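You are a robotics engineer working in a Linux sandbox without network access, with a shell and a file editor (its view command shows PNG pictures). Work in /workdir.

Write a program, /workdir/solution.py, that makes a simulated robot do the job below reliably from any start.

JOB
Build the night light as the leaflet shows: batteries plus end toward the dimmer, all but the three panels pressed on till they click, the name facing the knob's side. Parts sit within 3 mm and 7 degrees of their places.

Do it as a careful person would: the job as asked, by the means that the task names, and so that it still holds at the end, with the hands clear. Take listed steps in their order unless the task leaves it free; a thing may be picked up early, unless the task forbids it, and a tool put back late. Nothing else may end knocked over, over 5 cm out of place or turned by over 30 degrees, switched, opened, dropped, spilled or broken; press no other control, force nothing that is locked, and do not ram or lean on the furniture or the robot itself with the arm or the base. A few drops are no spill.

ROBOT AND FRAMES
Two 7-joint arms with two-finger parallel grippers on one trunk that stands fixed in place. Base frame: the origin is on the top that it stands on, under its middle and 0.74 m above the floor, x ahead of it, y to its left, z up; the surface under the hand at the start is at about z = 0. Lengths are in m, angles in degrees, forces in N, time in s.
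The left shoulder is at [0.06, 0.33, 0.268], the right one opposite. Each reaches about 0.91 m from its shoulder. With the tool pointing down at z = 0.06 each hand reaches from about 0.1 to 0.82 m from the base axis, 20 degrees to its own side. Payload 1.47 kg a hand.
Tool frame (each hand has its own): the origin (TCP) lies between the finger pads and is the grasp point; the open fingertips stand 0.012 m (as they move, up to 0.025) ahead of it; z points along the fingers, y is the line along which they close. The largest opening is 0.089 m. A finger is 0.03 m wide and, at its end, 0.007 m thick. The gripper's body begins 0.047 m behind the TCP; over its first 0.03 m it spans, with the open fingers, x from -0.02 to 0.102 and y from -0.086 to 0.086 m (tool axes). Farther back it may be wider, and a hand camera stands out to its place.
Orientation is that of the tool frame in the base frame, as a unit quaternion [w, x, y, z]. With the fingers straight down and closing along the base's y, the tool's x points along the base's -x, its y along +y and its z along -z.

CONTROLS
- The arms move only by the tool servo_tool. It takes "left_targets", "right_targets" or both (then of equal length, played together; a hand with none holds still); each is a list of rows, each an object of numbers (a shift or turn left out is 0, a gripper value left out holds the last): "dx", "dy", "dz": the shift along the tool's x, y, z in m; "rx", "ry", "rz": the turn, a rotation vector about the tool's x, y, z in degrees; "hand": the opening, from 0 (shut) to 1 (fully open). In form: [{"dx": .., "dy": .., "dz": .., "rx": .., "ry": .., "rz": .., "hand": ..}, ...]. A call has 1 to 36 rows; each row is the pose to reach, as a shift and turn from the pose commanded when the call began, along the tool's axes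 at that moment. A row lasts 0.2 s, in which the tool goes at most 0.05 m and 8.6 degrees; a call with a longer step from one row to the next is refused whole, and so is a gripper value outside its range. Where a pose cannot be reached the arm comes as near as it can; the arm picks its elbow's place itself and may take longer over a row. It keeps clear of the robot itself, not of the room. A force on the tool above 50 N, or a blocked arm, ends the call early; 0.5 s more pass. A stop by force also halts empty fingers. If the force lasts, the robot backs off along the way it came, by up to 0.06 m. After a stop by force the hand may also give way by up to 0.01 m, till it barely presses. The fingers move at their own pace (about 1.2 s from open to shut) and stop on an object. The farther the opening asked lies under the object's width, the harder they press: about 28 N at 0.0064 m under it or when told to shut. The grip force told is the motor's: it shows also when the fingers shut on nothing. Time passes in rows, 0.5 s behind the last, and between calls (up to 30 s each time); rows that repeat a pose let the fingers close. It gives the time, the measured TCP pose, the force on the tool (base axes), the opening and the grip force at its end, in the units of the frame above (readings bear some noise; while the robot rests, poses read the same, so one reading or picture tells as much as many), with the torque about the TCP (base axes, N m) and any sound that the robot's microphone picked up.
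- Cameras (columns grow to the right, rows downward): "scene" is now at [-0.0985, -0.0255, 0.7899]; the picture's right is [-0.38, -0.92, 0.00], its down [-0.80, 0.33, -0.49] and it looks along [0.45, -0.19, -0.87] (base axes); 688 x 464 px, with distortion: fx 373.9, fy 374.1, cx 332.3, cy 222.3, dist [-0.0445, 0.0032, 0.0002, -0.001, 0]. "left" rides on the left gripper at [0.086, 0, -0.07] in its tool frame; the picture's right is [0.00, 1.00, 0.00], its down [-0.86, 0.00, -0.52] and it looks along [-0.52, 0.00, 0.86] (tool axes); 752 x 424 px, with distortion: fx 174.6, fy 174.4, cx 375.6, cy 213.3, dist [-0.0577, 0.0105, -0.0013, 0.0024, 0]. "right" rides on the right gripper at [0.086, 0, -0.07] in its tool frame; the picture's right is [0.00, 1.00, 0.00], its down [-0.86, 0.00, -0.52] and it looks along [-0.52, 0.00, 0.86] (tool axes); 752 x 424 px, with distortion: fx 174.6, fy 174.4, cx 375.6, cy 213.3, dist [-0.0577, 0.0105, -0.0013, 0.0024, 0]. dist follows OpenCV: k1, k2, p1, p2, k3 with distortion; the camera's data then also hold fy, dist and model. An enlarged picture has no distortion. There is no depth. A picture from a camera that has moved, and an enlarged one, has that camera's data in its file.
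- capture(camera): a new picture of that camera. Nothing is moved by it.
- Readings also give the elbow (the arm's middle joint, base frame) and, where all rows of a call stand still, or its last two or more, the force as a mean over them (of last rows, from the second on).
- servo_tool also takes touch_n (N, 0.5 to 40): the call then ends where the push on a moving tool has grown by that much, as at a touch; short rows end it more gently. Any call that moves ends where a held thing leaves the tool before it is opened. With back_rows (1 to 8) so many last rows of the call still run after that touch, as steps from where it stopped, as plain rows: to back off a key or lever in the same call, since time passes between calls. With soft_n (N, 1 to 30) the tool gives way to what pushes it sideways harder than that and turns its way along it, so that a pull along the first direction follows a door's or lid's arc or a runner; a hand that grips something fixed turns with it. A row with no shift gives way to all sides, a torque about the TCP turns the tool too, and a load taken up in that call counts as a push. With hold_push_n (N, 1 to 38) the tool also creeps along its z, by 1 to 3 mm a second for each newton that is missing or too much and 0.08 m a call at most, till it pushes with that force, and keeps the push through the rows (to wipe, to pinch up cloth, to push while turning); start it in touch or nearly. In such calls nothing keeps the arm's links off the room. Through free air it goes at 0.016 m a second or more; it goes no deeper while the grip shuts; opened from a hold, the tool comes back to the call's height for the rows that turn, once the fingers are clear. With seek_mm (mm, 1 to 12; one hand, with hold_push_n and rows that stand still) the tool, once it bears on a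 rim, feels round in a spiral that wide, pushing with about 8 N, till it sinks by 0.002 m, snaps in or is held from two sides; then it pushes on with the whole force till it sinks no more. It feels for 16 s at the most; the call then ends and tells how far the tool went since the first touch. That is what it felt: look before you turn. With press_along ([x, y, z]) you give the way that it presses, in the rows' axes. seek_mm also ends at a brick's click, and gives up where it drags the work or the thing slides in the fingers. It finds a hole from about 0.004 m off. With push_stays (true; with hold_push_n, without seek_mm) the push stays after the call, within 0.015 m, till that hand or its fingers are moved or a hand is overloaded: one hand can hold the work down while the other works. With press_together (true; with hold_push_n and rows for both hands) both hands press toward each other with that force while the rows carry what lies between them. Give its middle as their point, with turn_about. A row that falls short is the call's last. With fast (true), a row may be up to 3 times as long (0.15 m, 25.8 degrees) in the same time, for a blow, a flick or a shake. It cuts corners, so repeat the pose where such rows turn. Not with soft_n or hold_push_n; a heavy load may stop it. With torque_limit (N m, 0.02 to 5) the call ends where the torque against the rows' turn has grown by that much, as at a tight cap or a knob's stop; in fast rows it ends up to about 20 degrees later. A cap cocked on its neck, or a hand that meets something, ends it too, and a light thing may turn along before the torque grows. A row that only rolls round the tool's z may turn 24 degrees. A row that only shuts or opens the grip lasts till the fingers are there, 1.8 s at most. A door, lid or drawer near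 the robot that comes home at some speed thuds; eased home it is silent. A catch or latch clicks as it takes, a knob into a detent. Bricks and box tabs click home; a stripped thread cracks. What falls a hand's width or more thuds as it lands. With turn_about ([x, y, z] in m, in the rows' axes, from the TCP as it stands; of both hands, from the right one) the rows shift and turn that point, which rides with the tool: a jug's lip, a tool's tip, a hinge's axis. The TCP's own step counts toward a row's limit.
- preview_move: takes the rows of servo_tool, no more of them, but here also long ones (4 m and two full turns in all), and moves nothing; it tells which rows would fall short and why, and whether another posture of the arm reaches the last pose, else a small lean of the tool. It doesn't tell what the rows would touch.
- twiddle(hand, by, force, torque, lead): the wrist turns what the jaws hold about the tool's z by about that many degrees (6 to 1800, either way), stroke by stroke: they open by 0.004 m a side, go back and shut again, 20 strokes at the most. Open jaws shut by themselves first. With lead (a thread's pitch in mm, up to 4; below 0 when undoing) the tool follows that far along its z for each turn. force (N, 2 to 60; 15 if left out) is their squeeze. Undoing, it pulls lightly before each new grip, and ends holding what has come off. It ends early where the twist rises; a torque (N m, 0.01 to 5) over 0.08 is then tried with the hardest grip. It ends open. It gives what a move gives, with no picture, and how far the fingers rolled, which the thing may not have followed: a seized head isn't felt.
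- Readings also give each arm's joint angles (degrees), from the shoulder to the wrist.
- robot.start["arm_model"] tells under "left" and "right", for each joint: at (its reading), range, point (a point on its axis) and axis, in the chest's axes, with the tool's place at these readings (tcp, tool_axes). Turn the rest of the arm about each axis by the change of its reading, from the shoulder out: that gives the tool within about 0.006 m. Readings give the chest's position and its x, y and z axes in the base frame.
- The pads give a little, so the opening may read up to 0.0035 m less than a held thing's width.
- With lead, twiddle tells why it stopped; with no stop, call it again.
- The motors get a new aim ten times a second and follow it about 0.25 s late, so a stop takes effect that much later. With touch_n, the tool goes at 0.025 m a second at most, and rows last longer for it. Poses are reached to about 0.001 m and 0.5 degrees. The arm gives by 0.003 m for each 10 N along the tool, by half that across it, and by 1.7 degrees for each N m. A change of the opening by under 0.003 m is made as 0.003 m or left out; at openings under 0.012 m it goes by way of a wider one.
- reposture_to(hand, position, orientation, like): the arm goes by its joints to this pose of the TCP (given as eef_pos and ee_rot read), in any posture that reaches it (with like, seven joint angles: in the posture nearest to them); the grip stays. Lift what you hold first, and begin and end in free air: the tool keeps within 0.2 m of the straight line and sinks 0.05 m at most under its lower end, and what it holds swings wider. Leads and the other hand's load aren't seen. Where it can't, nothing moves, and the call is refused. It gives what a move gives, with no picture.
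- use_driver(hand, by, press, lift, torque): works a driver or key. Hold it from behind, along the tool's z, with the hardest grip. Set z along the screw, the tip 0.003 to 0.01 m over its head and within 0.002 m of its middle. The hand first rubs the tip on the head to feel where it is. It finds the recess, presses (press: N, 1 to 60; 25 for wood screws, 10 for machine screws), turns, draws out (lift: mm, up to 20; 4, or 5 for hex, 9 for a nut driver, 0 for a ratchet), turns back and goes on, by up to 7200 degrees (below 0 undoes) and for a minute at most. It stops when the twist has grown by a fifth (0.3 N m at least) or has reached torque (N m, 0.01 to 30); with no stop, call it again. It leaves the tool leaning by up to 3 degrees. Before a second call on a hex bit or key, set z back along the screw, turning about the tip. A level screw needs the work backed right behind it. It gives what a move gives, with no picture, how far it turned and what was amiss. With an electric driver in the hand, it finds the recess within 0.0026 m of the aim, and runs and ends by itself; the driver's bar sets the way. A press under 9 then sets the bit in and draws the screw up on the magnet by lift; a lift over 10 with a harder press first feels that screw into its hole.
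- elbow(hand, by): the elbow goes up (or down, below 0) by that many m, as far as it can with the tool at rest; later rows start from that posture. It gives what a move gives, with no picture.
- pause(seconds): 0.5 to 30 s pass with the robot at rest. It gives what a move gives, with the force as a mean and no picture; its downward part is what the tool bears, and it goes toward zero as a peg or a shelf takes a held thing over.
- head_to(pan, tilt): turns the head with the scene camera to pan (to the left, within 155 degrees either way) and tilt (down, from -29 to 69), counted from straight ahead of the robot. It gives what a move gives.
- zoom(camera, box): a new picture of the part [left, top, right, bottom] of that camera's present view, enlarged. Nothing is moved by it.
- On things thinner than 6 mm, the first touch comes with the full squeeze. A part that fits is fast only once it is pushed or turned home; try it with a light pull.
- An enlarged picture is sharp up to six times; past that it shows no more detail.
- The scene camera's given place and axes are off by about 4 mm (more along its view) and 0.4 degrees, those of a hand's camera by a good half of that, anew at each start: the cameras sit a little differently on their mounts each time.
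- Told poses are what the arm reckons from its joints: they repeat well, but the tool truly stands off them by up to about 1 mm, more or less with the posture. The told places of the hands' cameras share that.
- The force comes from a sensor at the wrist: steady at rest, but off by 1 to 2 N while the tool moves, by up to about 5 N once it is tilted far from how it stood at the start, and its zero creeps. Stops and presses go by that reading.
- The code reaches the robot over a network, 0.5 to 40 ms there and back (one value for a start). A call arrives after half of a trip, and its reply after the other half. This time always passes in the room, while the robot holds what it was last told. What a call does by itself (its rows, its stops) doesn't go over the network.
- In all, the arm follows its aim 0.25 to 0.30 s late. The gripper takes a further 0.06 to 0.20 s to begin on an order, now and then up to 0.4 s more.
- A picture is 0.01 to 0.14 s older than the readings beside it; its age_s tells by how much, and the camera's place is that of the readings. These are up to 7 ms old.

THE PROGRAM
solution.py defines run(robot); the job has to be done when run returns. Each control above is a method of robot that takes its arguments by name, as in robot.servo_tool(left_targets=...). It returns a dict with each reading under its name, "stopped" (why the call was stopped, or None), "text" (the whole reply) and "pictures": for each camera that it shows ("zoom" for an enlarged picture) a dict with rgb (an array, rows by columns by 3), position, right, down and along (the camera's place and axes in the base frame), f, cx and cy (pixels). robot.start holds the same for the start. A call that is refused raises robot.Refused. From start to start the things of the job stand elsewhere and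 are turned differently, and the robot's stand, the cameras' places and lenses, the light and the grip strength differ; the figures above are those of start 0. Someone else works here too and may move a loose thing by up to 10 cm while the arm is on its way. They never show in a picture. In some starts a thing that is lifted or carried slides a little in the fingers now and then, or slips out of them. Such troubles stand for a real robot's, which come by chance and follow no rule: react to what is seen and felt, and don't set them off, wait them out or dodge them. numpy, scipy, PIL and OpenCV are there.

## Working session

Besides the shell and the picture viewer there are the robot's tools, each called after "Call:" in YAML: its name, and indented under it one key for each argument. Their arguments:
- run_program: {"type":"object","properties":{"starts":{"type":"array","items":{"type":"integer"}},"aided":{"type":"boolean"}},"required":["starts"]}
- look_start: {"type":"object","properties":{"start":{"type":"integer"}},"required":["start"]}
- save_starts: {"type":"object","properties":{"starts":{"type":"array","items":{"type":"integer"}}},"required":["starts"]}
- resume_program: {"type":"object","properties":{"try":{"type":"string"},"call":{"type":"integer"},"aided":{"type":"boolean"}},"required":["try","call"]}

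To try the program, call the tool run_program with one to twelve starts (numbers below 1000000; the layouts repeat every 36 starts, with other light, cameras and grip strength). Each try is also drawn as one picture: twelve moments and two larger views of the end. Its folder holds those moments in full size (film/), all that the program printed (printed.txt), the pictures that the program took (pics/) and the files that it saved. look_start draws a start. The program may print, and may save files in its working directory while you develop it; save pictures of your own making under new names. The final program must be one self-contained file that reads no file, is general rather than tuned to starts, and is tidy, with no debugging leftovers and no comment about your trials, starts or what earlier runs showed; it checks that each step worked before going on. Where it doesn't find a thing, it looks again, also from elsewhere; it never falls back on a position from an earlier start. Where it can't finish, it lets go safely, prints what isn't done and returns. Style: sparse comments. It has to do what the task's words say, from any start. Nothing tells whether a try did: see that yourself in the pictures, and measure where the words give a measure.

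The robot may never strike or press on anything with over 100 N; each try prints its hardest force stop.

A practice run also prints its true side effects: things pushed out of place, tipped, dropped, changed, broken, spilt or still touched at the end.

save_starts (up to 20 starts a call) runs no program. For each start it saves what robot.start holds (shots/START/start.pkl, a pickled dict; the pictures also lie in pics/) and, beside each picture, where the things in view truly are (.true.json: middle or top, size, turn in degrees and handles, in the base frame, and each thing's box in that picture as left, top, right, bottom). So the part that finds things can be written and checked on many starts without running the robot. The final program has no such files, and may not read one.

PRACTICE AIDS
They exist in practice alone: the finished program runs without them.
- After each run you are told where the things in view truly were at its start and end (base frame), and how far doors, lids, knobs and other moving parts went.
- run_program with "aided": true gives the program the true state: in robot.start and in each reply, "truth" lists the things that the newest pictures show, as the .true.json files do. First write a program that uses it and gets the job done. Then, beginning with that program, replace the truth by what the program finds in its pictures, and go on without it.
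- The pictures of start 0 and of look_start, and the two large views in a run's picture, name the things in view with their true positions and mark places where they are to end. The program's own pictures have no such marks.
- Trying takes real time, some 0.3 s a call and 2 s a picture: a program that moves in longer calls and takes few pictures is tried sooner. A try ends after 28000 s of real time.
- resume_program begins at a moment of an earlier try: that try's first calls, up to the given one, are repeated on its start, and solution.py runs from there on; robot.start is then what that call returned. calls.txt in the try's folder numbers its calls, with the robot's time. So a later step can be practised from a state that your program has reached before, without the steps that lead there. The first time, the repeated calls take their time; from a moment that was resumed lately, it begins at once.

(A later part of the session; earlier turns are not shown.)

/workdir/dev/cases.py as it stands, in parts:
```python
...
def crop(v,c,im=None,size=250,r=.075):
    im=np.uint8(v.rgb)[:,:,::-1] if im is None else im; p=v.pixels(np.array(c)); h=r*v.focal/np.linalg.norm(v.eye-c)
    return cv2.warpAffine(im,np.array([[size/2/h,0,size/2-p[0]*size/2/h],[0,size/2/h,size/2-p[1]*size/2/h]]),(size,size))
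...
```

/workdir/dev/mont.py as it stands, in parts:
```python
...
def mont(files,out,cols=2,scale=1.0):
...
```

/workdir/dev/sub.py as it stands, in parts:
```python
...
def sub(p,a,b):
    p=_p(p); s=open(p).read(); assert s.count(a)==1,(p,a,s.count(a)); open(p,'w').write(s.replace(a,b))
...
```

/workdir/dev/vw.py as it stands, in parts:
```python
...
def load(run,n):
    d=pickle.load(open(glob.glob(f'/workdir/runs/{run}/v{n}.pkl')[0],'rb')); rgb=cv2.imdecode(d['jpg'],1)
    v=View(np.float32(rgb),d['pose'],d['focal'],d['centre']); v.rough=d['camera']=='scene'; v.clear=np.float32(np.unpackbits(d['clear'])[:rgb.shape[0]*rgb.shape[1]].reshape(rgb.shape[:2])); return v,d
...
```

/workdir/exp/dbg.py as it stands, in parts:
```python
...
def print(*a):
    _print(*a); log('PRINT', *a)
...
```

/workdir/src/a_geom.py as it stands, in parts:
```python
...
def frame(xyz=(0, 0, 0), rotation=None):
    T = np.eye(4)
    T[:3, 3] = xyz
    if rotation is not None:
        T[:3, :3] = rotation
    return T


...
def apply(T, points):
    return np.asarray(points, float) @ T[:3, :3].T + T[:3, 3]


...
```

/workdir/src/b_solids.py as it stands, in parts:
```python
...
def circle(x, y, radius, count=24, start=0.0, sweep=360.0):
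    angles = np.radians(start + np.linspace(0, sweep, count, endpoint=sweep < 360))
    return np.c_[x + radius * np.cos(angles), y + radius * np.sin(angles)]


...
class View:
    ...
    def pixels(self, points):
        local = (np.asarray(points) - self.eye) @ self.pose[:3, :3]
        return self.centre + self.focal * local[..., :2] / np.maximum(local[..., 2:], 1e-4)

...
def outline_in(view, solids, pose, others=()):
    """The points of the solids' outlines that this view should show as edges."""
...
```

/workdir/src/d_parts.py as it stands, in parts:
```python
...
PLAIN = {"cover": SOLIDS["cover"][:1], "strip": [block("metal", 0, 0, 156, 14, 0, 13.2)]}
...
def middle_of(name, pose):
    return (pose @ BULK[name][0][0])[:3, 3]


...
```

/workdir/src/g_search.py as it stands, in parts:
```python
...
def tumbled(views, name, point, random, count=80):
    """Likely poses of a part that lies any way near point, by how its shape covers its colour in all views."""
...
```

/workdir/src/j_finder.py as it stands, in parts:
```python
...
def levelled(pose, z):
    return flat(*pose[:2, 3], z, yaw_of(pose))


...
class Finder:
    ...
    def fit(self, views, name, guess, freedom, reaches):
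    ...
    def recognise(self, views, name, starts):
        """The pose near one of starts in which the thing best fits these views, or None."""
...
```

```bash
cd /workdir; cat src/j_finder.py
```

```text
# ---------------------------------------------------------------- keeping track of the things

ALL_ROUND = range(0, 360, 5)
LOOSE = spread((8, 8, 8), (10, 10, 10))


def area_round(pose, reach):
    return pose[0, 3] - reach, pose[0, 3] + reach, pose[1, 3] - reach, pose[1, 3] + reach


def levelled(pose, z):
    return flat(*pose[:2, 3], z, yaw_of(pose))


def settled(name, pose):
    """The pose without a round part's spin, and put on the table, board or stand if it is nearly there."""
    if name in CELLS:
        along, middle = pose[:3, 0], apply(pose, LYING[:3, 3])
        across = unit(np.cross(UP, along))
        pose = frame(middle, np.c_[along, across, np.cross(along, across)]) @ frame(-LYING[:3, 3])
    elif name == "knob" and lean_of(pose) > 20:
        across = unit(np.cross(UP, pose[:3, 2]))
        pose = frame(pose[:3, 3], np.c_[across, np.cross(pose[:3, 2], across), pose[:3, 2]])
    for rest in itertools.chain(STANDING[name], *RESTS[name]):
        if pose[2, :3] @ rest[2, :3] > np.cos(np.radians(3)) and abs(middle_of(name, pose)[2] - middle_of(name, rest)[2]) < 2.5 * MM:
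            return levelled(pose @ inv(rest), 0) @ rest
    return pose


def turned_round(name, pose):
    middle = np.mean([point for _, point, weight in MARKS[name] if weight > 0], 0)
    return pose @ flat(2 * middle[0], 0, 0, 180)


def colours_on(views, pose, points):
    return np.vstack([view.colours_at(apply(pose, np.array(points) * MM)) for view in views])


def shows_print(views, pose):
    """Whether the side of the name panel that these views see bears the name."""
    blue = colours_on(views, pose @ UPRIGHT, on_face(itertools.product(range(-26, 27), range(24, 56))))[:, 2]
    return len(blue) < 300 or np.percentile(blue, 8) < 0.72 * np.percentile(blue, 75)


def plus_sign(views, pose):
    """How red the reddest spots are where a battery in this pose has its plus signs."""
    points = [(x, y, 7 + z) for x in np.arange(12, 23.1, 0.5) for y, z in circle(0, 0, 7, 25, 10, 160)]
    red, green, blue = colours_on(views, pose, points).T
    redness = np.minimum(red - green, red - 2 * green + blue) / (red + green + blue + 30)
    return np.percentile(redness, 93) if len(redness) > 100 else 0.05


def knob_guesses(views, area, rests):
    """Rough poses of the knob, from dark patches that are about as wide as it."""
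    for rest in rests:
        band = apply(rest, 0.004 * UP)
        spots = [(abs(width - 0.022), spot) for kind in ("black", "jet")
                 for width, _, spot in blots(views, kind, area, band[2] + MM) if 0.012 < width < 0.045]
        spots = [spot for _, spot in sorted(spots, key=lambda option: option[0])]
        spots = [spot for i, spot in enumerate(spots) if all(gap_between(spot, known)[0] > 0.004 for known in spots[:i])]
        for spot, yaw in itertools.product(*((spots[:10], range(0, 360, 30)) if lean_of(rest) > 20 else (spots[:20], [0]))):
            yield spot @ flat(0, 0, 0, yaw) @ frame(band * (-1, -1, 0)) @ rest


def guesses(views, name, area, rests, yaws):
    """Rough poses of a thing that lies in area in one of those ways."""
    if name == "knob":
        return list(knob_guesses(views, area, rests))
    found = [option for rest in rests for option in candidates(views, name, area, rest, yaws)]
    return [pose for merit, pose in sorted(found, key=lambda option: -option[0])[:4 * len(rests[:3])] if merit > 0.25]


def right_way(views, name, pose, others):
    """Of the poses in which a long part fills the same space, the one in which its slots, lights or holes show."""
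    middle, (body, *details) = BULK[name][0][0], SOLIDS[name]
    turns = [("x", 90), ("x", -90)] if name == "strip" else [("y", 180), ("z", 180)]
    alike = [pose @ middle @ frame(rotation=turn(*spin)) @ inv(middle) for spin in [("x", 0), ("x", 180), *turns]]
    fits = [fit_pose(views, [body.moved(np.eye(4), edges=False), *details], guess, spread((3, 1, 1), (3, 0.5, 0.5)),
                     (6, 4, 2, 1.2), others) for guess in alike]
    log('   right way', [(f.count, f.total) for f in fits], level=2)
    merits = [fit.count - 0.3 * fit.total for fit in fits]
    return alike[np.argmax(merits)] if name == "cover" else fits[np.argmax(merits)].pose if max(merits) > 0 else None


class Finder:
    """Notes in the room where things are. Those in missing have to be looked for; those in upset may lie any way."""
    GOOD = 0.68

    def __init__(self, eyes):
        self.eyes, self.body, self.room = eyes, eyes.body, eyes.room
        self.missing, self.upset, self.mistakes = set(), set(), []

    def lose(self, name):
        self.missing.add(name)
        if name not in self.room.built:
            self.upset.add(name)

    def doubt(self, name, pose):
        """How often the thing was looked for there in vain."""
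        return sum(thing == name and gap_between(pose, place)[0] < 0.013 for thing, place in self.mistakes)

    def hide(self, views, names):
        for view, name in itertools.product(views, names):
            view.hide_solids(SOLIDS[name], self.room.poses[name])

    def riders(self, name):
        return self.room.riders(name) if name == self.room.anchor else []

    def around(self, pose, without):
        """The solids and poses of the other things nearby, held or not."""
        poses = dict(self.room.poses)
        poses.update({load[0]: self.body.tool[hand] @ load[1] for hand, load in self.room.load.items() if load})
        return [(SOLIDS[name], at) for name, at in poses.items()
                if name not in without and np.linalg.norm(at[:3, 3] - pose[:3, 3]) < 0.3]

    def fit(self, views, name, guess, freedom, reaches):
        solids = PLAIN[name] if name in PLAIN and (name in self.upset or guess[2, 2] < 0.8) else SOLIDS[name]
        solids = solids + [solid.moved(inv(SEATS[name]) @ SEATS[rider], edges=rider == "strip" and rider in self.room.done)
                           for rider in self.riders(name) for solid in SOLIDS[rider]]
        others = self.around(guess, [name, *self.riders(name)])
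        fit = fit_pose(views, solids, guess, freedom, reaches, others)
        if len(views) == 1 or views[0].rough or fit.score < 0.25:
            return fit
        # Views from several places disagree a little, so each is judged by itself.
        fits = [fit_pose([view], solids, fit.pose, spread((0.4, 0.4, 0.4), (0.2, 0.2, 0.2)), (2.5, 1), others) for view in views]
        return Fit(fit.pose, sum(one.count for one in fits), sum(one.total for one in fits))

    def recognise(self, views, name, starts):
        """The pose near one of starts in which the thing best fits these views, or None."""
        rough, options = views[0].rough, []
        taken = [pose for rest, pose in self.room.poses.items() if rest != name and SOLIDS[rest] is SOLIDS[name]]
        least = self.GOOD - (0.15 if rough else 0.06) * (name in self.upset)
        # A thing's size tells how far off it is, which makes up for a camera that sits too high or too low.
        height = 4 * (BULK[name][0][1][0] > 0.04) if rough else 1.2 * (name != "knob")
        level = spread((6, 6, height + 0.05), (0.1, 0.1, 8))
        for start in starts:
            firm = name in self.room.built or stands(name, start)
            fit = self.fit(views, name, start, level if firm else LOOSE, (8, 5, 3, 1.5, 1))
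            pose = levelled(fit.pose, start[2, 3]) if firm else settled(name, fit.pose)
            if name in CELLS and plus_sign(views, pose) < plus_sign(views, turned_round(name, pose)):
                continue
            sunk = lowest(SOLIDS[name], pose) < (-0.015 if rough else -0.006)
            sunk |= name in CELLS and pose[2, 3] < MM and self.room.lies_over(pose, "board")
            doubt = rough * self.doubt(name, pose)
            if (fit.score > least and fit.count >= 12 and not sunk and doubt < 2
                    and all(gap_between(pose, place)[0] > 0.013 for place in taken)):
                options.append((fit.score * fit.count ** 0.1 + 0.05 * firm - 0.4 * doubt, pose, fit))
        log('   recognise', name, len(starts), sorted({f'{o[2].score:.2f}/{o[2].count}/z{o[1][2, 3] * 1e3:.0f}/t{np.degrees(np.arccos(min(1, o[1][2, 2]))):.0f}' for o in options})[::-1][:5], level=2)
        return self.facing(views, name, best_of(options)[1]) if options else None

    def facing(self, views, name, pose):
        """The pose put the right way round. A panel has its front toward -y; only the name tells its sides apart."""
        if name in PLAIN and name in self.upset:
            pose = right_way(views, name, pose, self.around(pose, [name]))
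            return None if pose is None else settled(name, pose)
        if name not in PANELS:
            return pose
        sights = [unit(apply(inv(pose), view.eye) - 0.04 * UP)[1] for view in views]
        sight = max(sights, key=abs)
        known = name in self.room.poses and name not in self.upset
        agreement = self.room.poses[name][:3, 1] @ pose[:3, 1] if known else 0.0
        if abs(agreement) > 0.8 and (name != "name" or abs(sight) < 0.45):
            right = agreement > 0
        else:
            squarest = [view for view, side in zip(views, sights) if side == sight]
            right = (sight < 0) == (name != "name" or shows_print(squarest, pose))
        return pose if right else pose @ flat(0, 0, 0, 180)

    def find(self, views, name, area, yaws=ALL_ROUND, also=()):
        rests = STANDING[name]
        if name in self.room.built and name in self.room.poses:
            rests, yaws = [frame(SEATS[name][2, 3] * UP)], yaw_of(self.room.poses[name]) + np.arange(-40, 41, 4)
        elif name in self.upset:
            rests, yaws, also = rests + FALLEN[name], ALL_ROUND, [*also, self.room.seat(name)]
        starts = [start for start in guesses(views, name, area, rests, yaws) if lowest(SOLIDS[name], start) < 0.009
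                  or any(self.room.lies_over(start, thing) for thing in ("base", "stand", "board"))]
        if name in CELLS or name == "base" and name not in self.room.poses or name == "cover" and name not in self.room.built:
            starts += [turned_round(name, start) for start in starts]
        return self.recognise(views, name, [*starts, *also])

    def glimpse(self, views, name):
        """The place where a large part's colour shows most, or None."""
        for view in views:
            view.likeness[colour_of(name)] *= view.clear
        spots = [(size * 0.5 ** self.doubt(name, spot), spot) for width, size, spot in blots(views, colour_of(name), WORK_AREA, 0.01)
                 if size > 0.008 * 2 ** self.doubt(name, spot) and width < 3 * BULK[name][0][1].max()]
        return best_of(spots)[1] if spots else None

    def take_stock(self, views):
        """Notes those of the missing things that these views show."""
        self.hide(views, ["leaflet"])
        for name in [name for name in THINGS if name in self.missing]:
            if name == "knob" and name not in self.upset or name in PLAIN and name in self.upset:
                self.hide(views, set(self.room.poses) - self.missing)
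            if name in PANELS and "stand" not in self.room.poses:
                self.upset.add(name)
            if name in self.upset and name not in FALLEN:
                pose = self.glimpse(views, name)
            elif name in PANELS:
                stand = self.room.poses["stand"]
                pose = self.find(views, name, area_round(stand, 0.14), [yaw_of(stand)])
            else:
                pose = self.find(views, name, WORK_AREA)
            if pose is not None:
                self.room.note(name, pose)
                self.missing.remove(name)
                report('stock', self, name)
            elif name in PANELS:
                self.upset.add(name)

    def make_out(self, views, name):
        """Notes how an upset part lies, from views of it from several sides."""
        last = self.room.poses[name]
        self.hide(views, ["leaflet"])
        if name in FALLEN:
            pose = self.find(views, name, area_round(last, 0.14), also=[last])
        else:
            pose = self.recognise(views, name, tumbled(views, name, middle_of(name, last), self.room.random))
        if pose is None:
            self.miss(name)
        self.room.poses[name] = pose
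        if np.linalg.norm((middle_of(name, pose) - middle_of(name, last))[:2]) < 0.07:
            self.upset.remove(name)
        report('made', self, name)

    def miss(self, name):
        self.mistakes.append((name, self.room.poses[name]))
        self.lose(name)
        raise Trouble(f"the {name} is not where it seemed to be")

    def spot(self, hand, name):
        """Finds the thing under the hand, and returns the view. If it has moved far, notes where to and raises."""
        last = self.room.poses[name]
        if name not in self.room.built and not stands(name, last):
            view = self.eyes.zoom_on(hand, corners_of(name, last, 0.012))
            return view if self.fit([view], name, last, LOOSE / 4, (5, 3, 1.5, 1)).score > 0.5 else self.miss(name)
        for reach, yaws in ((0.025, yaw_of(last) + np.arange(-8, 9, 4)), (0.13, ALL_ROUND)):
            view = self.eyes.zoom_on(hand, corners_of(name, last, np.array([reach, reach, 0.005])))
            pose = self.find([view], name, area_round(last, reach), yaws, [last])
            if pose is not None:
                if name in ("strip", "knob"):
                    pose = min(twins(name, pose), key=lambda twin: gap_between(twin, last)[1])
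                self.room.note(name, pose)
                report('spot', self, name)
                shift, spin = gap_between(last, pose)
                if shift > 0.025 or spin > 10 + 10 * (name == "knob"):
                    self.mistakes.append((name, last))
                    raise Trouble(f"the {name} lies differently")
                return view
        return self.miss(name)

    def measure(self, views, name, freedom, reaches=(4, 2.5, 1.5, 0.8)):
        fit = self.fit(views, name, self.room.poses[name], freedom, reaches)
        log('   measure', name, round(fit.score, 2), fit.count, untwist(inv(self.room.poses[name]) @ fit.pose) * [1e3, 1e3, 1e3, 57.3, 57.3, 57.3])
        if fit.score < self.GOOD - 0.08 or fit.count < 12:
            raise Trouble(f"the {name} is not seen well from near")
        return fit.pose

    def measure_anchor(self, view, mm, degrees):
        """The base's shadow would mislead about its height, so that is taken as known."""
        anchor = self.room.anchor
        pose = self.measure([view], anchor, spread((mm, mm, 0.15 if anchor == "base" else 0.7), (0.2, 0.2, degrees)))
        self.room.note(anchor, levelled(pose, SEATS[anchor][2, 3]))

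    def measure_lying(self, views, name):
        """Notes where a loose thing lies from two views, which also tell if it lies at another height."""
        upright = stands(name, self.room.poses[name])
        if name != "knob" or not upright:
            freedom = spread((4, 4, 4), (0.3, 0.3, 3)) if upright else LOOSE / 2
            self.room.note(name, settled(name, self.measure(views, name, freedom, (6, 4, 2, 1))))
        if stands(name, self.room.poses[name]):
            height, spin = (0.1, 0.01) if name == "knob" else (1.5, 3)
            pose = self.measure(views, name, spread((3, 3, height), (0.3, 0.3, spin)), (4, 2, 1))
            self.room.note(name, levelled(pose, self.room.poses[name][2, 3]))

    def measure_load(self, hand, view=None):
        """Finds how the part lies between the fingers, and whether it has slid."""
        (name, load), tool = self.room.load[hand], self.body.tool[hand]
        view = view or self.eyes.zoom_on(hand, corners_of(name, tool @ load, 0.01))
        solids = [solid.moved(load, solid.kind != KIND["hole"]) for solid in SOLIDS[name]]
        others = self.around(tool, [name])
        # Too little shows of a panel or the knob to tell how they have slid; that is felt instead.
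        along = 0.05 if name in GAUGED else 1.5
        fit = fit_pose([view], solids, tool, spread((along, 0.25, 0.15), (0.4, along, 0.4)), (3, 1.5, 0.8), others)
        for drop in () if name in GAUGED else (0, 4, 7, 10):
            slid = fit_pose([view], solids, raised(tool, -drop * MM), spread((0.7, 0.25, 1), (0.4, 3, 0.4)), (5, 3, 1.5, 0.8), others)
            if slid.score > fit.score + 0.12 and slid.count > fit.count:
                fit = slid
        log('   load', name, f'{fit.score:.2f}/{fit.count} {untwist(inv(tool) @ fit.pose) * [1e3, 1e3, 1e3, 57.3, 57.3, 57.3]}')
        if fit.score > 0.5 and fit.count >= 8:
            self.room.load[hand] = name, inv(tool) @ fit.pose @ load
        report('load', self, name, hand)

    def confirm(self, hand, names):
        """Sees that those parts are in their seats."""
        self.spot(hand, self.room.anchor)
        for name in [name for name in names if name != self.room.anchor]:
            guess = raised(self.room.seat(name), 0.0 if name in PANELS else 0.6 * HANDLING[name].rests * MM)
            view = self.eyes.zoom_on(hand, corners_of(name, guess, 0.008))
            fit = self.fit([view], name, guess, spread((2, 2, 1.5), (2, 2, 2)), (4, 2.5, 1.5, 0.8))
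            shift, spin = gap_between(guess, self.facing([view], name, fit.pose) if name == "name" else fit.pose)
            log('   confirm', name, round(fit.score, 2), fit.count, round(shift * 1e3, 1), round(spin, 1))
            hidden = name in self.room.done and fit.total < 40
            if not hidden and (fit.score < 0.5 or shift > (3 if name in PANELS else 5) * MM or spin > 6):
                self.take_back(name)
                raise Trouble(f"the {name} is not in its seat")

    def take_back(self, name):
        for parts in (self.room.built, self.room.done):
            parts[:] = [part for part in parts if part != name]
        self.upset.add(name)
```

```bash
cd /workdir; cat dev/t_glimpse.py dev/cases.py dev/mock.py dev/mock2.py dev/sub.py dev/env.py dev/vw.py; cat exp/dbg.py exp/drop.py exp/mode_collect2.py; ls dev runs | head -150
```

```text
from cases import *
from multiprocessing import Pool
def one(c):
    t0=time.time(); name=c['name']; S=[load(c['run'],n) for n in c['scene']]; d=S[0][1]; F=finder_of(d); L=[]; env.log=lambda *a,**k:L.append(' '.join(map(str,a[1:])).replace("'",'').replace(', ',','))
    F.room.random=np.random.default_rng(int(sys.argv[3]) if len(sys.argv)>3 else 0)
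    F.room.poses.pop(name,None); F.lose(name); F.take_stock([v for v,_ in S]); L.clear()
    e0=(F.room.poses[name][:2,3]-c['truth']['centre'][:2])*1e3 if name not in F.missing else np.full(2,999.)
    V=[load(c['run'],n)[0] for n in c['hand']]; F.room.poses[name]=flat(*c['mid'][:2])
    try: F.make_out(V,name)
    except Trouble as t: return f"{c['run'][-2:]} {name} g{np.linalg.norm(e0):.0f} FAIL n{len(V)} {L}",None
    P=F.room.poses[name]; e=(middle_of(name,P)-c['truth']['centre'])*1e3
    return f"{c['run'][-2:]} {name} n{len(V)} g{np.linalg.norm(e0):.0f} err {e.round(1)} tilt {np.degrees(np.arccos(np.clip(P[2,2],-1,1))):.0f}/{c['truth'].get('tilt')} yaw {wrap(yaw_of(P)-c['truth']['yaw']):.0f} {time.time()-t0:.0f}s "+(' '.join(l[:70] for l in L) if len(sys.argv)<=3 else ''),P
if __name__=='__main__':
    C=[c for c in cases(sys.argv[1]) if c['name'] in sys.argv[2]]; R=Pool(2).map(one,C)
    for r in R: print(r[0])
    pickle.dump([(c,r[1]) for c,r in zip(C,R)],open(f'fallen{sys.argv[1]}.pkl','wb'))
from vw import *
import re,ast
def cases(prefix):
    out=[]
    for R in sorted(glob.glob(f'/workdir/runs/{prefix}*')):
        for l in open(R+'/log.txt'):
            m=re.search(r'CASE (\w+) (\d+) (\d+) (\d+) (\[.*?\]) (\{.*\})',l)
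            if m: out.append(dict(run=R.split('/')[-1],name=m[1],scene=list(range(int(m[2])-5,int(m[2])+1)),hand=list(range(int(m[3])-int(m[4])+1,int(m[3])+1)),mid=np.array(ast.literal_eval(m[5])),truth=ast.literal_eval(m[6])))
    return out
def crop(v,c,im=None,size=250,r=.075):
    im=np.uint8(v.rgb)[:,:,::-1] if im is None else im; p=v.pixels(np.array(c)); h=r*v.focal/np.linalg.norm(v.eye-c)
    return cv2.warpAffine(im,np.array([[size/2/h,0,size/2-p[0]*size/2/h],[0,size/2/h,size/2-p[1]*size/2/h]]),(size,size))
if __name__=='__main__':
    ims=[]
    for c in cases(sys.argv[1]):
        if c['name']=='knob' or c['truth'].get('tilt',0)<3: continue
        for n in c['hand'][:2]:
            v,d=load(c['run'],n); im=crop(v,c['truth']['centre'],size=210); cv2.putText(im,f"{c['run'][-2:]} {c['name']} {c['truth'].get('tilt')}",(3,14),0,.5,(0,0,255),1); ims.append(im)
    mont(ims,'/workdir/pics/m.png',6,1)
from env import *
import env, traceback
from multiprocessing import Pool
OUT=[]
def log(*a,level=1):
    if a[0]=='plan': OUT.append(f'{a[1][:2]}:{a[2][0]}{a[3]:.0f}'+(f'/t{a[5]}' if a[5] else ''))
env.log=log; env.report=lambda *a:None; env.print=lambda s:OUT.append('<'+s.replace('Trying again: ','')+'>')
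class Rob:
    class Refused(Exception): pass
    def __init__(s,n): s.start=start_of(n)
def mock(s,fall=None):
    job=Job(Rob(s)); B,R,F=job.body,job.room,job.finder; T=true_poses(truth(s)); T['table']=pickle.load(open('/workdir/dev/tables.pkl','rb'))[s]
    st=dict(calls=0,gap=1,fall=fall)
    def setq(h,q): R.posture[h]=q; B.tool[h]=R.arms[h].tool_at(q)[0]
    for h in HANDS: setq(h,R.posture[h])
    def call(control,**k):
        st['calls']+=1; rep=dict(text='',stopped=None)
        if control=='reposture_to':
            h=k['hand']; q=np.radians(k['like']); g=R.clearance(h,np.linspace(R.posture[h],q,8),R.opening[h],R.load[h]).min(); st['gap']=min(st['gap'],g); setq(h,q)
            if R.load[h] and st['fall'] and R.load[h][0]==st['fall'][0]:
                T[st['fall'][0]]=st['fall'][1]; st['fall']=None; R.opening[h]=0; rep['stopped']='left the tool'
        if control=='servo_tool':
            h='left' if 'left_targets' in k else 'right'; T0=B.tool[h]
            for r in k[h+'_targets']:
                if 'hand' in r:
                    R.opening[h]=r['hand']*.089 if r['hand'] or not st.get('pick') else job.grasp.width; continue
                v=np.array([r[x] for x in ROW_KEYS]); v[3:]=np.radians(v[3:]); q=R.posture_near(h,T0@twist(v),R.posture[h])
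                if q is None: rep['text']='out of reach'; break
                setq(h,q); g=R.clearance(h,q[None],R.opening[h],None,touching=list(R.poses))[0]; st['gap']=min(st['gap'],g)
        return rep
    B.call=call
    def survey():
        R.poses.update({n:T[n] for n in ('table','leaflet')}); F.missing.update(THINGS)
    def take_stock(v):
        for n in F.missing&set(T): R.poses[n]=T[n]; F.missing.remove(n)
    def bear_down(h,aim,force,depth,till_click=False):
        B.slide(h,aim); B.clicks+=till_click; return 0.0
    job.survey=survey; F.take_stock=take_stock; job.bear_down=bear_down
    for m in ('spot','measure_lying','measure_load','measure_anchor','confirm'): setattr(F,m,lambda *a:None)
    job.eyes.zoom_on=job.eyes.overview=lambda *a:None; job.eyes.calibrate=lambda h:job.eyes.calibrated.add(h)
    pick=job.pick
    def pick2(n):
        st['pick']=True
        try: pick(n)
        finally: st['pick']=False
    job.pick=pick2
    sa=job.step_aside
    def sa2(h,reaches,low=0.):
        r=sa(h,reaches,low)
        if abs(np.linalg.norm(r[0])-reaches[0])>1e-4 or r[1]!=low: OUT.append(f'aside{np.linalg.norm(r[0])*1e3:.0f},{r[1]*1e3:.0f}')
        return r
    job.step_aside=sa2
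    return job,st,T
def one(s):
    OUT.clear(); t0=time.time(); job,st,T=mock(s)
    try:
        job.build()
        for h in HANDS: job.park(h)
    except Exception: OUT.append(traceback.format_exc()[-400:])
    return f'{s:2d} '+' '.join(OUT)[:700]+f" | {len(job.room.done)} gap {st['gap']*1e3:.0f} calls {st['calls']} {time.time()-t0:.0f}s"
if __name__=='__main__':
    for l in Pool(2).imap(one,list(map(int,sys.argv[1:])) or range(36)): print(l,flush=True)
from mock import *
def setup(a):
    s,name,kind=a; rng=np.random.default_rng(s*7+len(name)+kind)
    OUT.clear(); t0=time.time(); job,st,T=mock(s); R=job.room
    job.survey(); job.search(set())
    for n in ORDER[:ORDER.index(name)]: R.poses[n]=R.seat(n); R.built.append(n); R.done.append(n)
    rest={0:tipped(-90,2),1:tipped(90,2)}[kind] if name in PANELS else [tipped(90,10.7),tipped(180,17)][kind] if name=='knob' else np.eye(4)
    a0=R.poses.pop(name)[:2,3]; b0=R.seat(name)[:2,3]
    for k in range(300):
        p=a0+(b0-a0)*rng.uniform()**2+rng.normal(size=2)*.04; P=flat(*p,0,rng.uniform(0,360))@rest
        b=balls_round(name)
        if box_gaps(apply(P,b[:,:3])[None],b[:,3],R.boxes())[0]>0: break
    gap=box_gaps(apply(P,b[:,:3])[None],b[:,3],R.boxes())[0]; R.poses[name]=P
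    return job,st,p,gap
def two(a):
    s,name,kind=a; t0=time.time(); job,st,p,gap=setup(a)
    n0=[0]; rec=job.recover
    def recover():
        n0[0]+=1
        if n0[0]>2: raise StopIteration
        rec()
    job.recover=recover
    try: ok=job.fit_in(name)
    except StopIteration: ok=False
    except Exception: ok=None; OUT.append(traceback.format_exc()[-400:])
    return f'{s:2d} {name} {kind} {ok} at {p.round(2)} free {gap*1e3:.0f} '+' '.join(dict.fromkeys(OUT))[:150]+f" gap {st['gap']*1e3:.0f} {time.time()-t0:.0f}s"
if __name__=='__main__':
    names=sys.argv[1].split(','); S=range(int(sys.argv[2]),int(sys.argv[3]))
    for l in Pool(2).imap(two,[(s,names[s%len(names)].replace('cell',CELLS[0]),(s//len(names))%2) for s in S]): print(l,flush=True)
import glob
def _p(p): return '/workdir/'+p if '/' in p else glob.glob(f'/workdir/src/{p}*.py')[0]
def sub(p,a,b):
    p=_p(p); s=open(p).read(); assert s.count(a)==1,(p,a,s.count(a)); open(p,'w').write(s.replace(a,b))
def between(p,a,b,new):
    p=_p(p); s=open(p).read(); i=s.index(a); j=s.index(b,i+1) if b else len(s); open(p,'w').write(s[:i]+new+s[j:])
import sys,glob,pickle,time,json; sys.path.insert(0,'/workdir/dev')
for _f in sorted(glob.glob('/workdir/src/*.py')): exec(compile(open(_f).read(),_f,'exec'))
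from lay import truth
from mont import mont
np.set_printoptions(precision=2,suppress=True,linewidth=170)
NAMES={'night light base':'base','wooden cover':'cover','white light strip':'strip','dimmer knob':'knob','pink star panel':'star','yellow moon panel':'moon','blue name panel':'name','panel stand':'stand','battery board':'board','leaflet':'leaflet'}
def true_poses(T):
    P={}; cells=list(CELLS)
    for t in T:
        n=cells.pop(0) if t['name']=='battery' else NAMES.get(t['name'])
        if n: P[n]=flat(*t['centre'][:2],0.006 if n in CELLS else 0.005 if n in PANELS else 0,t['yaw'])
    return P
def start_of(s): return pickle.load(open(f'/workdir/shots/{s}/start.pkl','rb'))
def room_of(s):
    st=start_of(s); R=Room({h:Arm(st['arm_model'][h],np.array(st['chest position'])) for h in HANDS}); R.poses=true_poses(truth(s)); R.poses['table']=pickle.load(open('/workdir/dev/tables.pkl','rb'))[s]
    for h in HANDS: R.posture[h]=np.radians(st[h+'_joint angles']); R.opening[h]=.089
    return R
from env import *
def load(run,n):
    d=pickle.load(open(glob.glob(f'/workdir/runs/{run}/v{n}.pkl')[0],'rb')); rgb=cv2.imdecode(d['jpg'],1)
    v=View(np.float32(rgb),d['pose'],d['focal'],d['centre']); v.rough=d['camera']=='scene'; v.clear=np.float32(np.unpackbits(d['clear'])[:rgb.shape[0]*rgb.shape[1]].reshape(rgb.shape[:2])); return v,d
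class FB: pass
def finder_of(d):
    R=Room({}); R.poses=dict(d['poses']); R.load=dict(d['load']); R.built=list(d['built']); R.done=list(d.get('done',[])); R.opening=d['opening']
    e=FB(); e.room=R; e.body=FB(); e.body.tool=d['tool']; return Finder(e)
def log(*a,level=1): print(*a)
def report(*a): pass
import env; env.log=log; env.report=report
def draw(v,d,wires=True):
    im=np.ascontiguousarray(np.uint8(v.rgb*(.6+.4*v.clear[...,None]))[:,:,::-1])
    if wires:
        G=dict(d['poses']); G.update({l[0]:d['tool'][h]@l[1] for h,l in d['load'].items() if l})
        for n,P in G.items():
            o=outline_in(v,SOLIDS[n],P,[(SOLIDS[m],Q) for m,Q in G.items() if m!=n]) if n not in ('leaflet','table') else None
            if o:
                for p in v.pixels(apply(P,o['point'])): cv2.circle(im,tuple(np.int32(p*8)),10,(0,255,0),-1,cv2.LINE_AA,3)
    return im
if __name__=='__main__':
    run,cols,sc=sys.argv[1],int(sys.argv[2]),float(sys.argv[3]); ims=[]
    for n in sys.argv[4:]:
        im=draw(*load(run,n.rstrip('r')),not n.endswith('r')); cv2.putText(im,n,(5,22),0,.8,(0,0,255),2); ims.append(im)
    mont(ims,'/workdir/pics/m.png',cols,sc)


import pickle, time
np.set_printoptions(precision=2, suppress=True, linewidth=170)
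LEVEL = 2
LOG = open('log.txt', 'w'); _print = print
def print(*a):
    _print(*a); log('PRINT', *a)
NAMES={'night light base':'base','wooden cover':'cover','white light strip':'strip','dimmer knob':'knob','pink star panel':'star','yellow moon panel':'moon','blue name panel':'name','panel stand':'stand','battery board':'board','leaflet':'leaflet'}
DBG = dict(calls=0, truth={}, pics=0, t=0)
def log(*a, level=1):
    if level <= LEVEL: _print(f"[{DBG['calls']}/{DBG['pics']}]", *a, flush=True, file=LOG)
_call = Body.call
def call(self, control, **kw):
    DBG['calls'] += 1
    try: r = _call(self, control, **kw)
    except Trouble as t:
        log('REFUSED', control, kw.get('hand'), np.round(kw.get('like', 0)), {h: np.degrees(q).round() for h, q in self.room.posture.items()}, t); raise
    if r.get('heard'): log('HEARD', r['heard'])
    if r.get('stopped'): log('STOPPED', control, r['stopped'][:75], {h: self.tool[h][:3, 3].round(3) for h in HANDS if self.room.load[h]}, level=1)
    if control in ('zoom', 'capture'):
        DBG['pics'] += 1
        if 'truth' in r: DBG['truth'] = r['truth']
    return r
Body.call = call
_view = Eyes.view
def view(self, camera, picture, fingers=False):
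    v = _view(self, camera, picture, fingers)
    pickle.dump(dict(jpg=cv2.imencode('.png', np.uint8(v.rgb))[1], pose=v.pose, focal=v.focal, centre=v.centre, clear=np.packbits(v.clear > .5), camera=camera, tool=dict(self.body.tool), poses=dict(self.room.poses), load=dict(self.room.load), built=list(self.room.built), done=list(self.room.done), opening=dict(self.room.opening), posture=dict(self.room.posture), truth=DBG['truth']), open(f"v{DBG['pics']}.pkl", 'wb'))
    return v
Eyes.view = view
_advance = Job.advance
def advance(self, name):
    try: _advance(self, name)
    except Trouble: raise
    except Exception:
        import traceback; log('PRINT EXC', traceback.format_exc()[-700:]); raise
Job.advance = advance
HALF = {'base': 0, 'cover': 18, 'strip': 6.8, 'knob': 8.5, 'star': 41, 'moon': 41, 'name': 55, **dict.fromkeys(CELLS, 7), 'stand': 8.5, 'board': 4.5}
def report(tag, who, name, hand=None):
    room, body = who.room, who.body
    pose = body.tool[hand] @ room.load[hand][1] if hand else room.poses[name]
    T = [t for t in DBG['truth'] if NAMES.get(t['name'], CELLS[0] if t['name'] == 'battery' else None) == (CELLS[0] if name in CELLS else name)]
    line = f'  {tag} {name} {np.round(pose[:3, 3] * 1e3, 1)} {yaw_of(pose):.1f}'
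    if T and tag not in ('aimed', 'released'):
        mid = apply(pose, [0, 0, HALF[name] * MM]); t = min(T, key=lambda t: np.linalg.norm(t['centre'] - mid))
        line += f" err {np.round((mid - t['centre']) @ levelled(pose, 0)[:3, :3] * 1e3, 1)[:2 if name == 'base' else 3]} {wrap(yaw_of(pose) - t['yaw']):.1f} tilt {t.get('tilt')}"
    log(line, level=1 if T or tag == 'stock' else 2)


# debug: lets parts fall once
RNG = np.random.default_rng()
def arm_drops(names, lift=0.55):
    DBG['drops'] = {n: 'lift' if RNG.random() < lift else 'travel' for n in names}
def _drop(body, hand):
    name = body.room.load[hand][0]; DBG['drops'].pop(name)
    log('DROP', name, body.tool[hand][:3, 3].round(3), round(lean_of(body.tool[hand])))
    body.grip(hand, body.room.opening[hand] + 0.005); body.call('pause', seconds=0.5); body.grip(hand, 0)
    raise Trouble('left the tool')
_rise = Job.rise
def rise(self, hand):
    load = self.room.load[hand]
    if load and DBG.get('drops', {}).get(load[0]) == 'lift':
        self.body.nudge(hand, RNG.uniform(0.01, 0.11) * UP); _drop(self.body, hand)
    _rise(self, hand)
Job.rise = rise
_travel = Body.travel
def travel(self, hand, goal):
    load = self.room.load[hand]
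    if load and DBG.get('drops', {}).get(load[0]) == 'travel':
        way = self.room.way(hand, goal)
        if way:
            nodes = [self.room.posture[hand], *way]; u = RNG.uniform(0.1, len(way)); i = int(u)
            for q in [*nodes[1:i + 1], nodes[i] + (u - i) * (nodes[i + 1] - nodes[i])]:
                for p in np.linspace(self.room.posture[hand], q, int(np.abs(q - self.room.posture[hand])[:6].max()) + 2)[1:]:
                    tool = self.room.arms[hand].tool_at(p)[0]; x, y, z, w = Rotation.from_matrix(tool[:3, :3]).as_quat().tolist()
                    self.call("reposture_to", hand=hand, position=tool[:3, 3].tolist(), orientation=[w, x, y, z], like=np.degrees(p).tolist())
            _drop(self, hand)
    _travel(self, hand, goal)
Body.travel = travel
_print = lambda *a, _p=_print, **k: _p(*a, **k) if k or not str(a[0]).startswith('Trouble') else None
def look_wide(self, middle):
    views = []
    for side in (0, 120, 240):
        hands = sorted(HANDS, key=lambda hand: hand != (self.column and self.column.hand))
        tools = [pointing_down(middle + turn("z", yaw) @ (-back, 0, 0.17), yaw) for back in (0.05, 0.14) for yaw in (side, side + 35, side - 35)]
        column = next(filter(None, (self.room.column(hand, tool, 0, FULL_OPENING) for hand in hands for tool in tools)), None)
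        if column:
            self.go(column); self.body.grip(column.hand, FULL_OPENING)
            views.append(self.eyes.zoom_on(column.hand, middle + np.vstack([np.eye(3), -np.eye(3)]) * (0.19, 0.19, 0.06)))
    return views
def build(self):
    self.survey(); self.search({'base'}); R = self.room
    for name in ("strip", "cover"):
        try:
            self.pick(name); hand = self.hand
            for k in range(200):
                a, b = self.origin[:3, 3], R.poses['base'][:3, 3]
                p = a + (b - a) * RNG.choice([0, 0, .5, 1]) + RNG.normal(size=3) * .02; p[2] = RNG.uniform(.15, .17)
                tool = pointing_down(p, RNG.uniform(0, 360)) @ frame(rotation=turn('x', RNG.choice([-1, 1]) * RNG.uniform(55, 85)))
                q = R.arms[hand].postures(tool)
                if not len(q): continue
                q = q[np.argsort(awkwardness(q))[:3]]; g = R.gaps_aloft(hand, q) if k > 400 else R.clearance(hand, q, R.opening[hand], R.load[hand], floor=.05)
                if g.max() > .01 and awkwardness(q)[g.argmax()] < 3:
                    up = R.posture_near(hand, raised(tool, .06), q[g.argmax()])
                    if up is not None and R.way(hand, up): break
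            self.body.travel(hand, up); self.body.nudge(hand, -.06 * UP)
            self.body.grip(hand, self.grasp.width + .02); self.body.shift(hand, frame((0, 0, .0)), step=.01)
            self.body.call('servo_tool', **{f'{hand}_targets': [dict(dz=-.07), dict(dz=-.07)]}, fast=True)
        except Trouble as t: log('PRINT', t)
        R.load = dict.fromkeys(HANDS); R.poses.pop(name, None)
        try:
            self.body.call('pause', seconds=1.5); self.body.nudge(self.hand, .06 * UP)
            for h in HANDS: self.park(h)
            self.eyes.overview(); n0 = DBG['pics']
            T = [t for t in self.body.call('capture', camera='scene')['truth'] if NAMES.get(t['name']) == name]
            if T:
                mid = np.r_[T[0]['centre'][:2], 0.02] + np.r_[RNG.normal(size=2) * 0.03, 0]
                V = look_wide(self, mid)
                log('CASE', name, n0, DBG['pics'], len(V), mid.round(4).tolist(), T[0])
                R.poses[name] = flat(*T[0]['centre'][:2], 0, T[0]['yaw'])
        except Trouble as t: log('PRINT', t)
Job.build = build
def run(robot): Job(robot).build()
dev:
brief.py
brief.sh
build.py
cal.py
cal2.py
cal3.py
cal4.py
cal5.py
cam.pkl
cam27.pkl
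cases.py
env.py
fallen.pkl
fallen027.pkl
fd.pkl
feas.py
feas2.py
last.sh
lay.py
lib0.py
m_base.py
m_rest.py
meas.py
mock.py
mock2.py
mont.py
ortho.py
ov.py
plotlay.py
show.py
sub.py
t1.py
t10.py
t11.py
t12.py
t13.py
t14.py
t15.py
t16.py
t2.py
t3.py
t4.py
t5.py
t6.py
t7.py
t8.py
t9.py
t_face.py
t_glimpse.py
t_ik.py
t_k.py
t_k2.py
t_k3.py
t_k4.py
t_k5.py
t_k6.py
t_map.py
t_n.py
t_s.py
t_tumble.py
t_white.py
tables.pkl
vw.py

runs:
002_start1
004_start0
005_start27
006_start27
007_start27
008_start27
009_start27
010_start27
011_start27
012_start27
013_start27
014_start14
014_start5
014_start8
015_start0
015_start1
015_start10
015_start11
015_start2
015_start3
015_start4
015_start5
015_start6
015_start7
015_start8
015_start9
016_start8
017_start8
018_start1
018_start10
018_start3
018_start7
019_start0
019_start1
019_start10
019_start2
019_start3
019_start4
019_start5
019_start7
020_start27
021_start10
021_start13
021_start27
021_start3
021_start4
021_start7
022_start12
022_start15
022_start16
022_start17
023_start12
024_start18
024_start19
024_start20
024_start21
024_start22
024_start23
025_start10
025_start12
025_start22
025_start24
025_start25
025_start26
025_start28
025_start3
026_start10
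027_start29
027_start30
027_start31
027_start32
027_start33
027_start34
027_start35
027_start6
```

```bash
cd /workdir/dev; export OMP_NUM_THREADS=1; cp -r ../src /tmp/src_027
cat > /tmp/e1.py <<'EOF'
from sub import *
sub('j_', "merits = [fit.count - 0.3 * fit.total for fit in fits]", "merits = [fit.count - (0.55 if name == \"cover\" else 0.3) * fit.total for fit in fits]")
sub('j_', """            pose = self.recognise(views, name, tumbled(views, name, middle_of(name, last), self.room.random))
""", """            starts = tumbled(views, name, middle_of(name, last), self.room.random)
            level = [levelled(frame(middle_of(name, start), start[:3, :3]), 0) for start in starts if abs(start[2, 0]) < 0.15]
            pose = self.recognise(views, name, starts + level[:6] * (name in PLAIN))
""")
EOF
PYTHONPATH=. python3 /tmp/e1.py; time python3 t_glimpse.py 027 strip,cover
```

```text
29 strip n3 g34 err [-0.   3.4 12.2] tilt 103/90 yaw -0 5s strip 22 [0.75/322/z21/t101,0.72/309/z18/t82,0.64/274/z4/t21,0.63/274/ [(71,116),(68,164),(56,396),(25,96)]
29 cover n3 g37 err [ 0.4  0.4 -0.7] tilt 39/39 yaw -0 6s cover 22 [0.93/508/z18/t39,0.92/505/z18/t39,0.92/500/z46/t141,0.91/497 [(93,513),(0,0),(0,0),(463,510)]
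30 cover n3 g41 err [-0.3 -1.1 -0.5] tilt 10/10 yaw -0 6s cover 22 [0.94/534/z52/t170,0.94/534/z17/t10,0.94/533/z52/t170] [(0,0),(50,516),(508,516),(0,0)]
31 strip n3 g18 err [ 0.1  0.6 -0.1] tilt 169/169 yaw -0 5s strip 18 [0.89/359/z23/t93,0.89/359/z22/t88,0.79/318/z29/t168,0.76/307 [(36,134),(45,156),(96,96),(33,396)]
32 strip n3 g606 err [ 1.1 -1.5  2.5] tilt 107/90 yaw -0 6s strip 22 [0.68/294/z12/t108,0.64/275/z0/t0,0.63/273/z12/t73] [(22,36),(23,144),(54,396),(28,96)]
32 cover n3 g70 err [-0.1 -0.2 -0.5] tilt 17/16 yaw -0 6s cover 22 [0.92/432/z14/t17,0.92/431/z49/t163,0.92/431/z14/t17,0.91/430 [(48,516),(0,0),(0,0),(478,516)]
33 strip n3 g715 err [-0.5  1.4  1.2] tilt 107/90 yaw 180 6s strip 22 [0.82/349/z10/t108,0.82/348/z10/t108,0.70/304/z14/t106,0.70/3 [(21,32),(33,161),(33,396),(25,96)]
33 cover n3 g629 err [-1.1 -0.7 -0.5] tilt 153/153 yaw 0 5s cover 22 [0.95/483/z45/t153,0.94/482/z45/t153,0.94/481/z45/t153,0.94/4 [(0,0),(164,516),(133,516),(0,0)]
34 strip n3 g669 err [ 0.5  0.6 -1.4] tilt 0/0 yaw -180 5s strip 22 [0.89/331/z18/t89,0.89/328/z18/t91,0.88/339/z0/t0,0.88/338/z0 [(393,395),(29,96),(18,141),(40,129)]
34 cover n3 g10 err [ 0.7  0.3 -1.8] tilt 174/174 yaw -180 6s cover 22 [0.98/539/z1/t6,0.97/537/z37/t174,0.97/537/z1/t6,0.80/443/z0/ [(123,516),(0,0),(0,0),(141,516)]
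35 strip n3 g513 err [-0.4  1.  -1.2] tilt 165/165 yaw -179 5s strip 22 [0.89/376/z15/t15,0.89/375/z27/t165,0.89/374/z27/t165,0.89/37 [(23,396),(96,96),(48,157),(78,253)]
35 cover n3 g101 err [ 0.1  0.4 -0.7] tilt 13/13 yaw 0 6s cover 22 [0.90/446/z61/t167,0.90/446/z26/t13,0.90/445/z61/t167,0.90/44 [(429,449),(0,0),(0,0),(35,495)]
t6 strip n3 g13 err [-1.5  0.4  0.8] tilt 14/0 yaw -180 5s strip 22 [0.78/338/z7/t106,0.74/320/z10/t105] [(52,114),(13,149),(396,396),(30,96)]
t6 cover n3 g10 err [1.3 0.3 0. ] tilt 0/0 yaw -0 4s cover 22 [0.87/501/z0/t0,0.87/500/z0/t0,0.87/499/z36/t180,0.87/499/z0/ [(53,516),(0,0),(0,0),(488,516)]
real	0m41.934s
user	1m10.081s
sys	0m3.211s
```

```bash
cd /workdir/dev; export OMP_NUM_THREADS=1
cat > t_side.py <<'EOF'
from cases import *
F=pickle.load(open('fallen027.pkl','rb')); ims=[]
for c,P in F:
    if c['name']=='strip' and c['run'][-2:] in ('29','32','33','t6'):
        print(c['run'],c['truth'])
        for n in c['hand']:
            v,d=load(c['run'],n); im=np.ascontiguousarray(np.uint8(v.rgb)[:,:,::-1])
            o=outline_in(v,PLAIN['strip'],P)
            if o:
                for p in v.pixels(apply(P,o['point']))[::3]: cv2.circle(im,tuple(np.int32(p*8)),5,(0,0,255),-1,cv2.LINE_AA,3)
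            ims.append(crop(v,c['truth']['centre'],im,size=400,r=.09))
mont(ims,'/workdir/pics/m.png',3,1)
EOF
python3 t_side.py
```

```text
027_start29 {'name': 'white light strip', 'centre': [0.275, 0.094, 0.007], 'size': [0.156, 0.014, 0.014], 'yaw': 9.0, 'tilt': 90, 'foot_top_z': [0.0, 0.014]}
027_start32 {'name': 'white light strip', 'centre': [0.39, 0.062, 0.007], 'size': [0.156, 0.014, 0.014], 'yaw': 38.0, 'tilt': 90, 'foot_top_z': [0.0, 0.014]}
027_start33 {'name': 'white light strip', 'centre': [0.315, -0.047, 0.007], 'size': [0.156, 0.014, 0.014], 'yaw': -27.0, 'tilt': 90, 'foot_top_z': [0.0, 0.014]}
027_start6 {'name': 'white light strip', 'centre': [0.207, -0.233, 0.007], 'size': [0.156, 0.014, 0.014], 'yaw': 69.0, 'tilt': 0, 'foot_top_z': [0.0, 0.014]}
```

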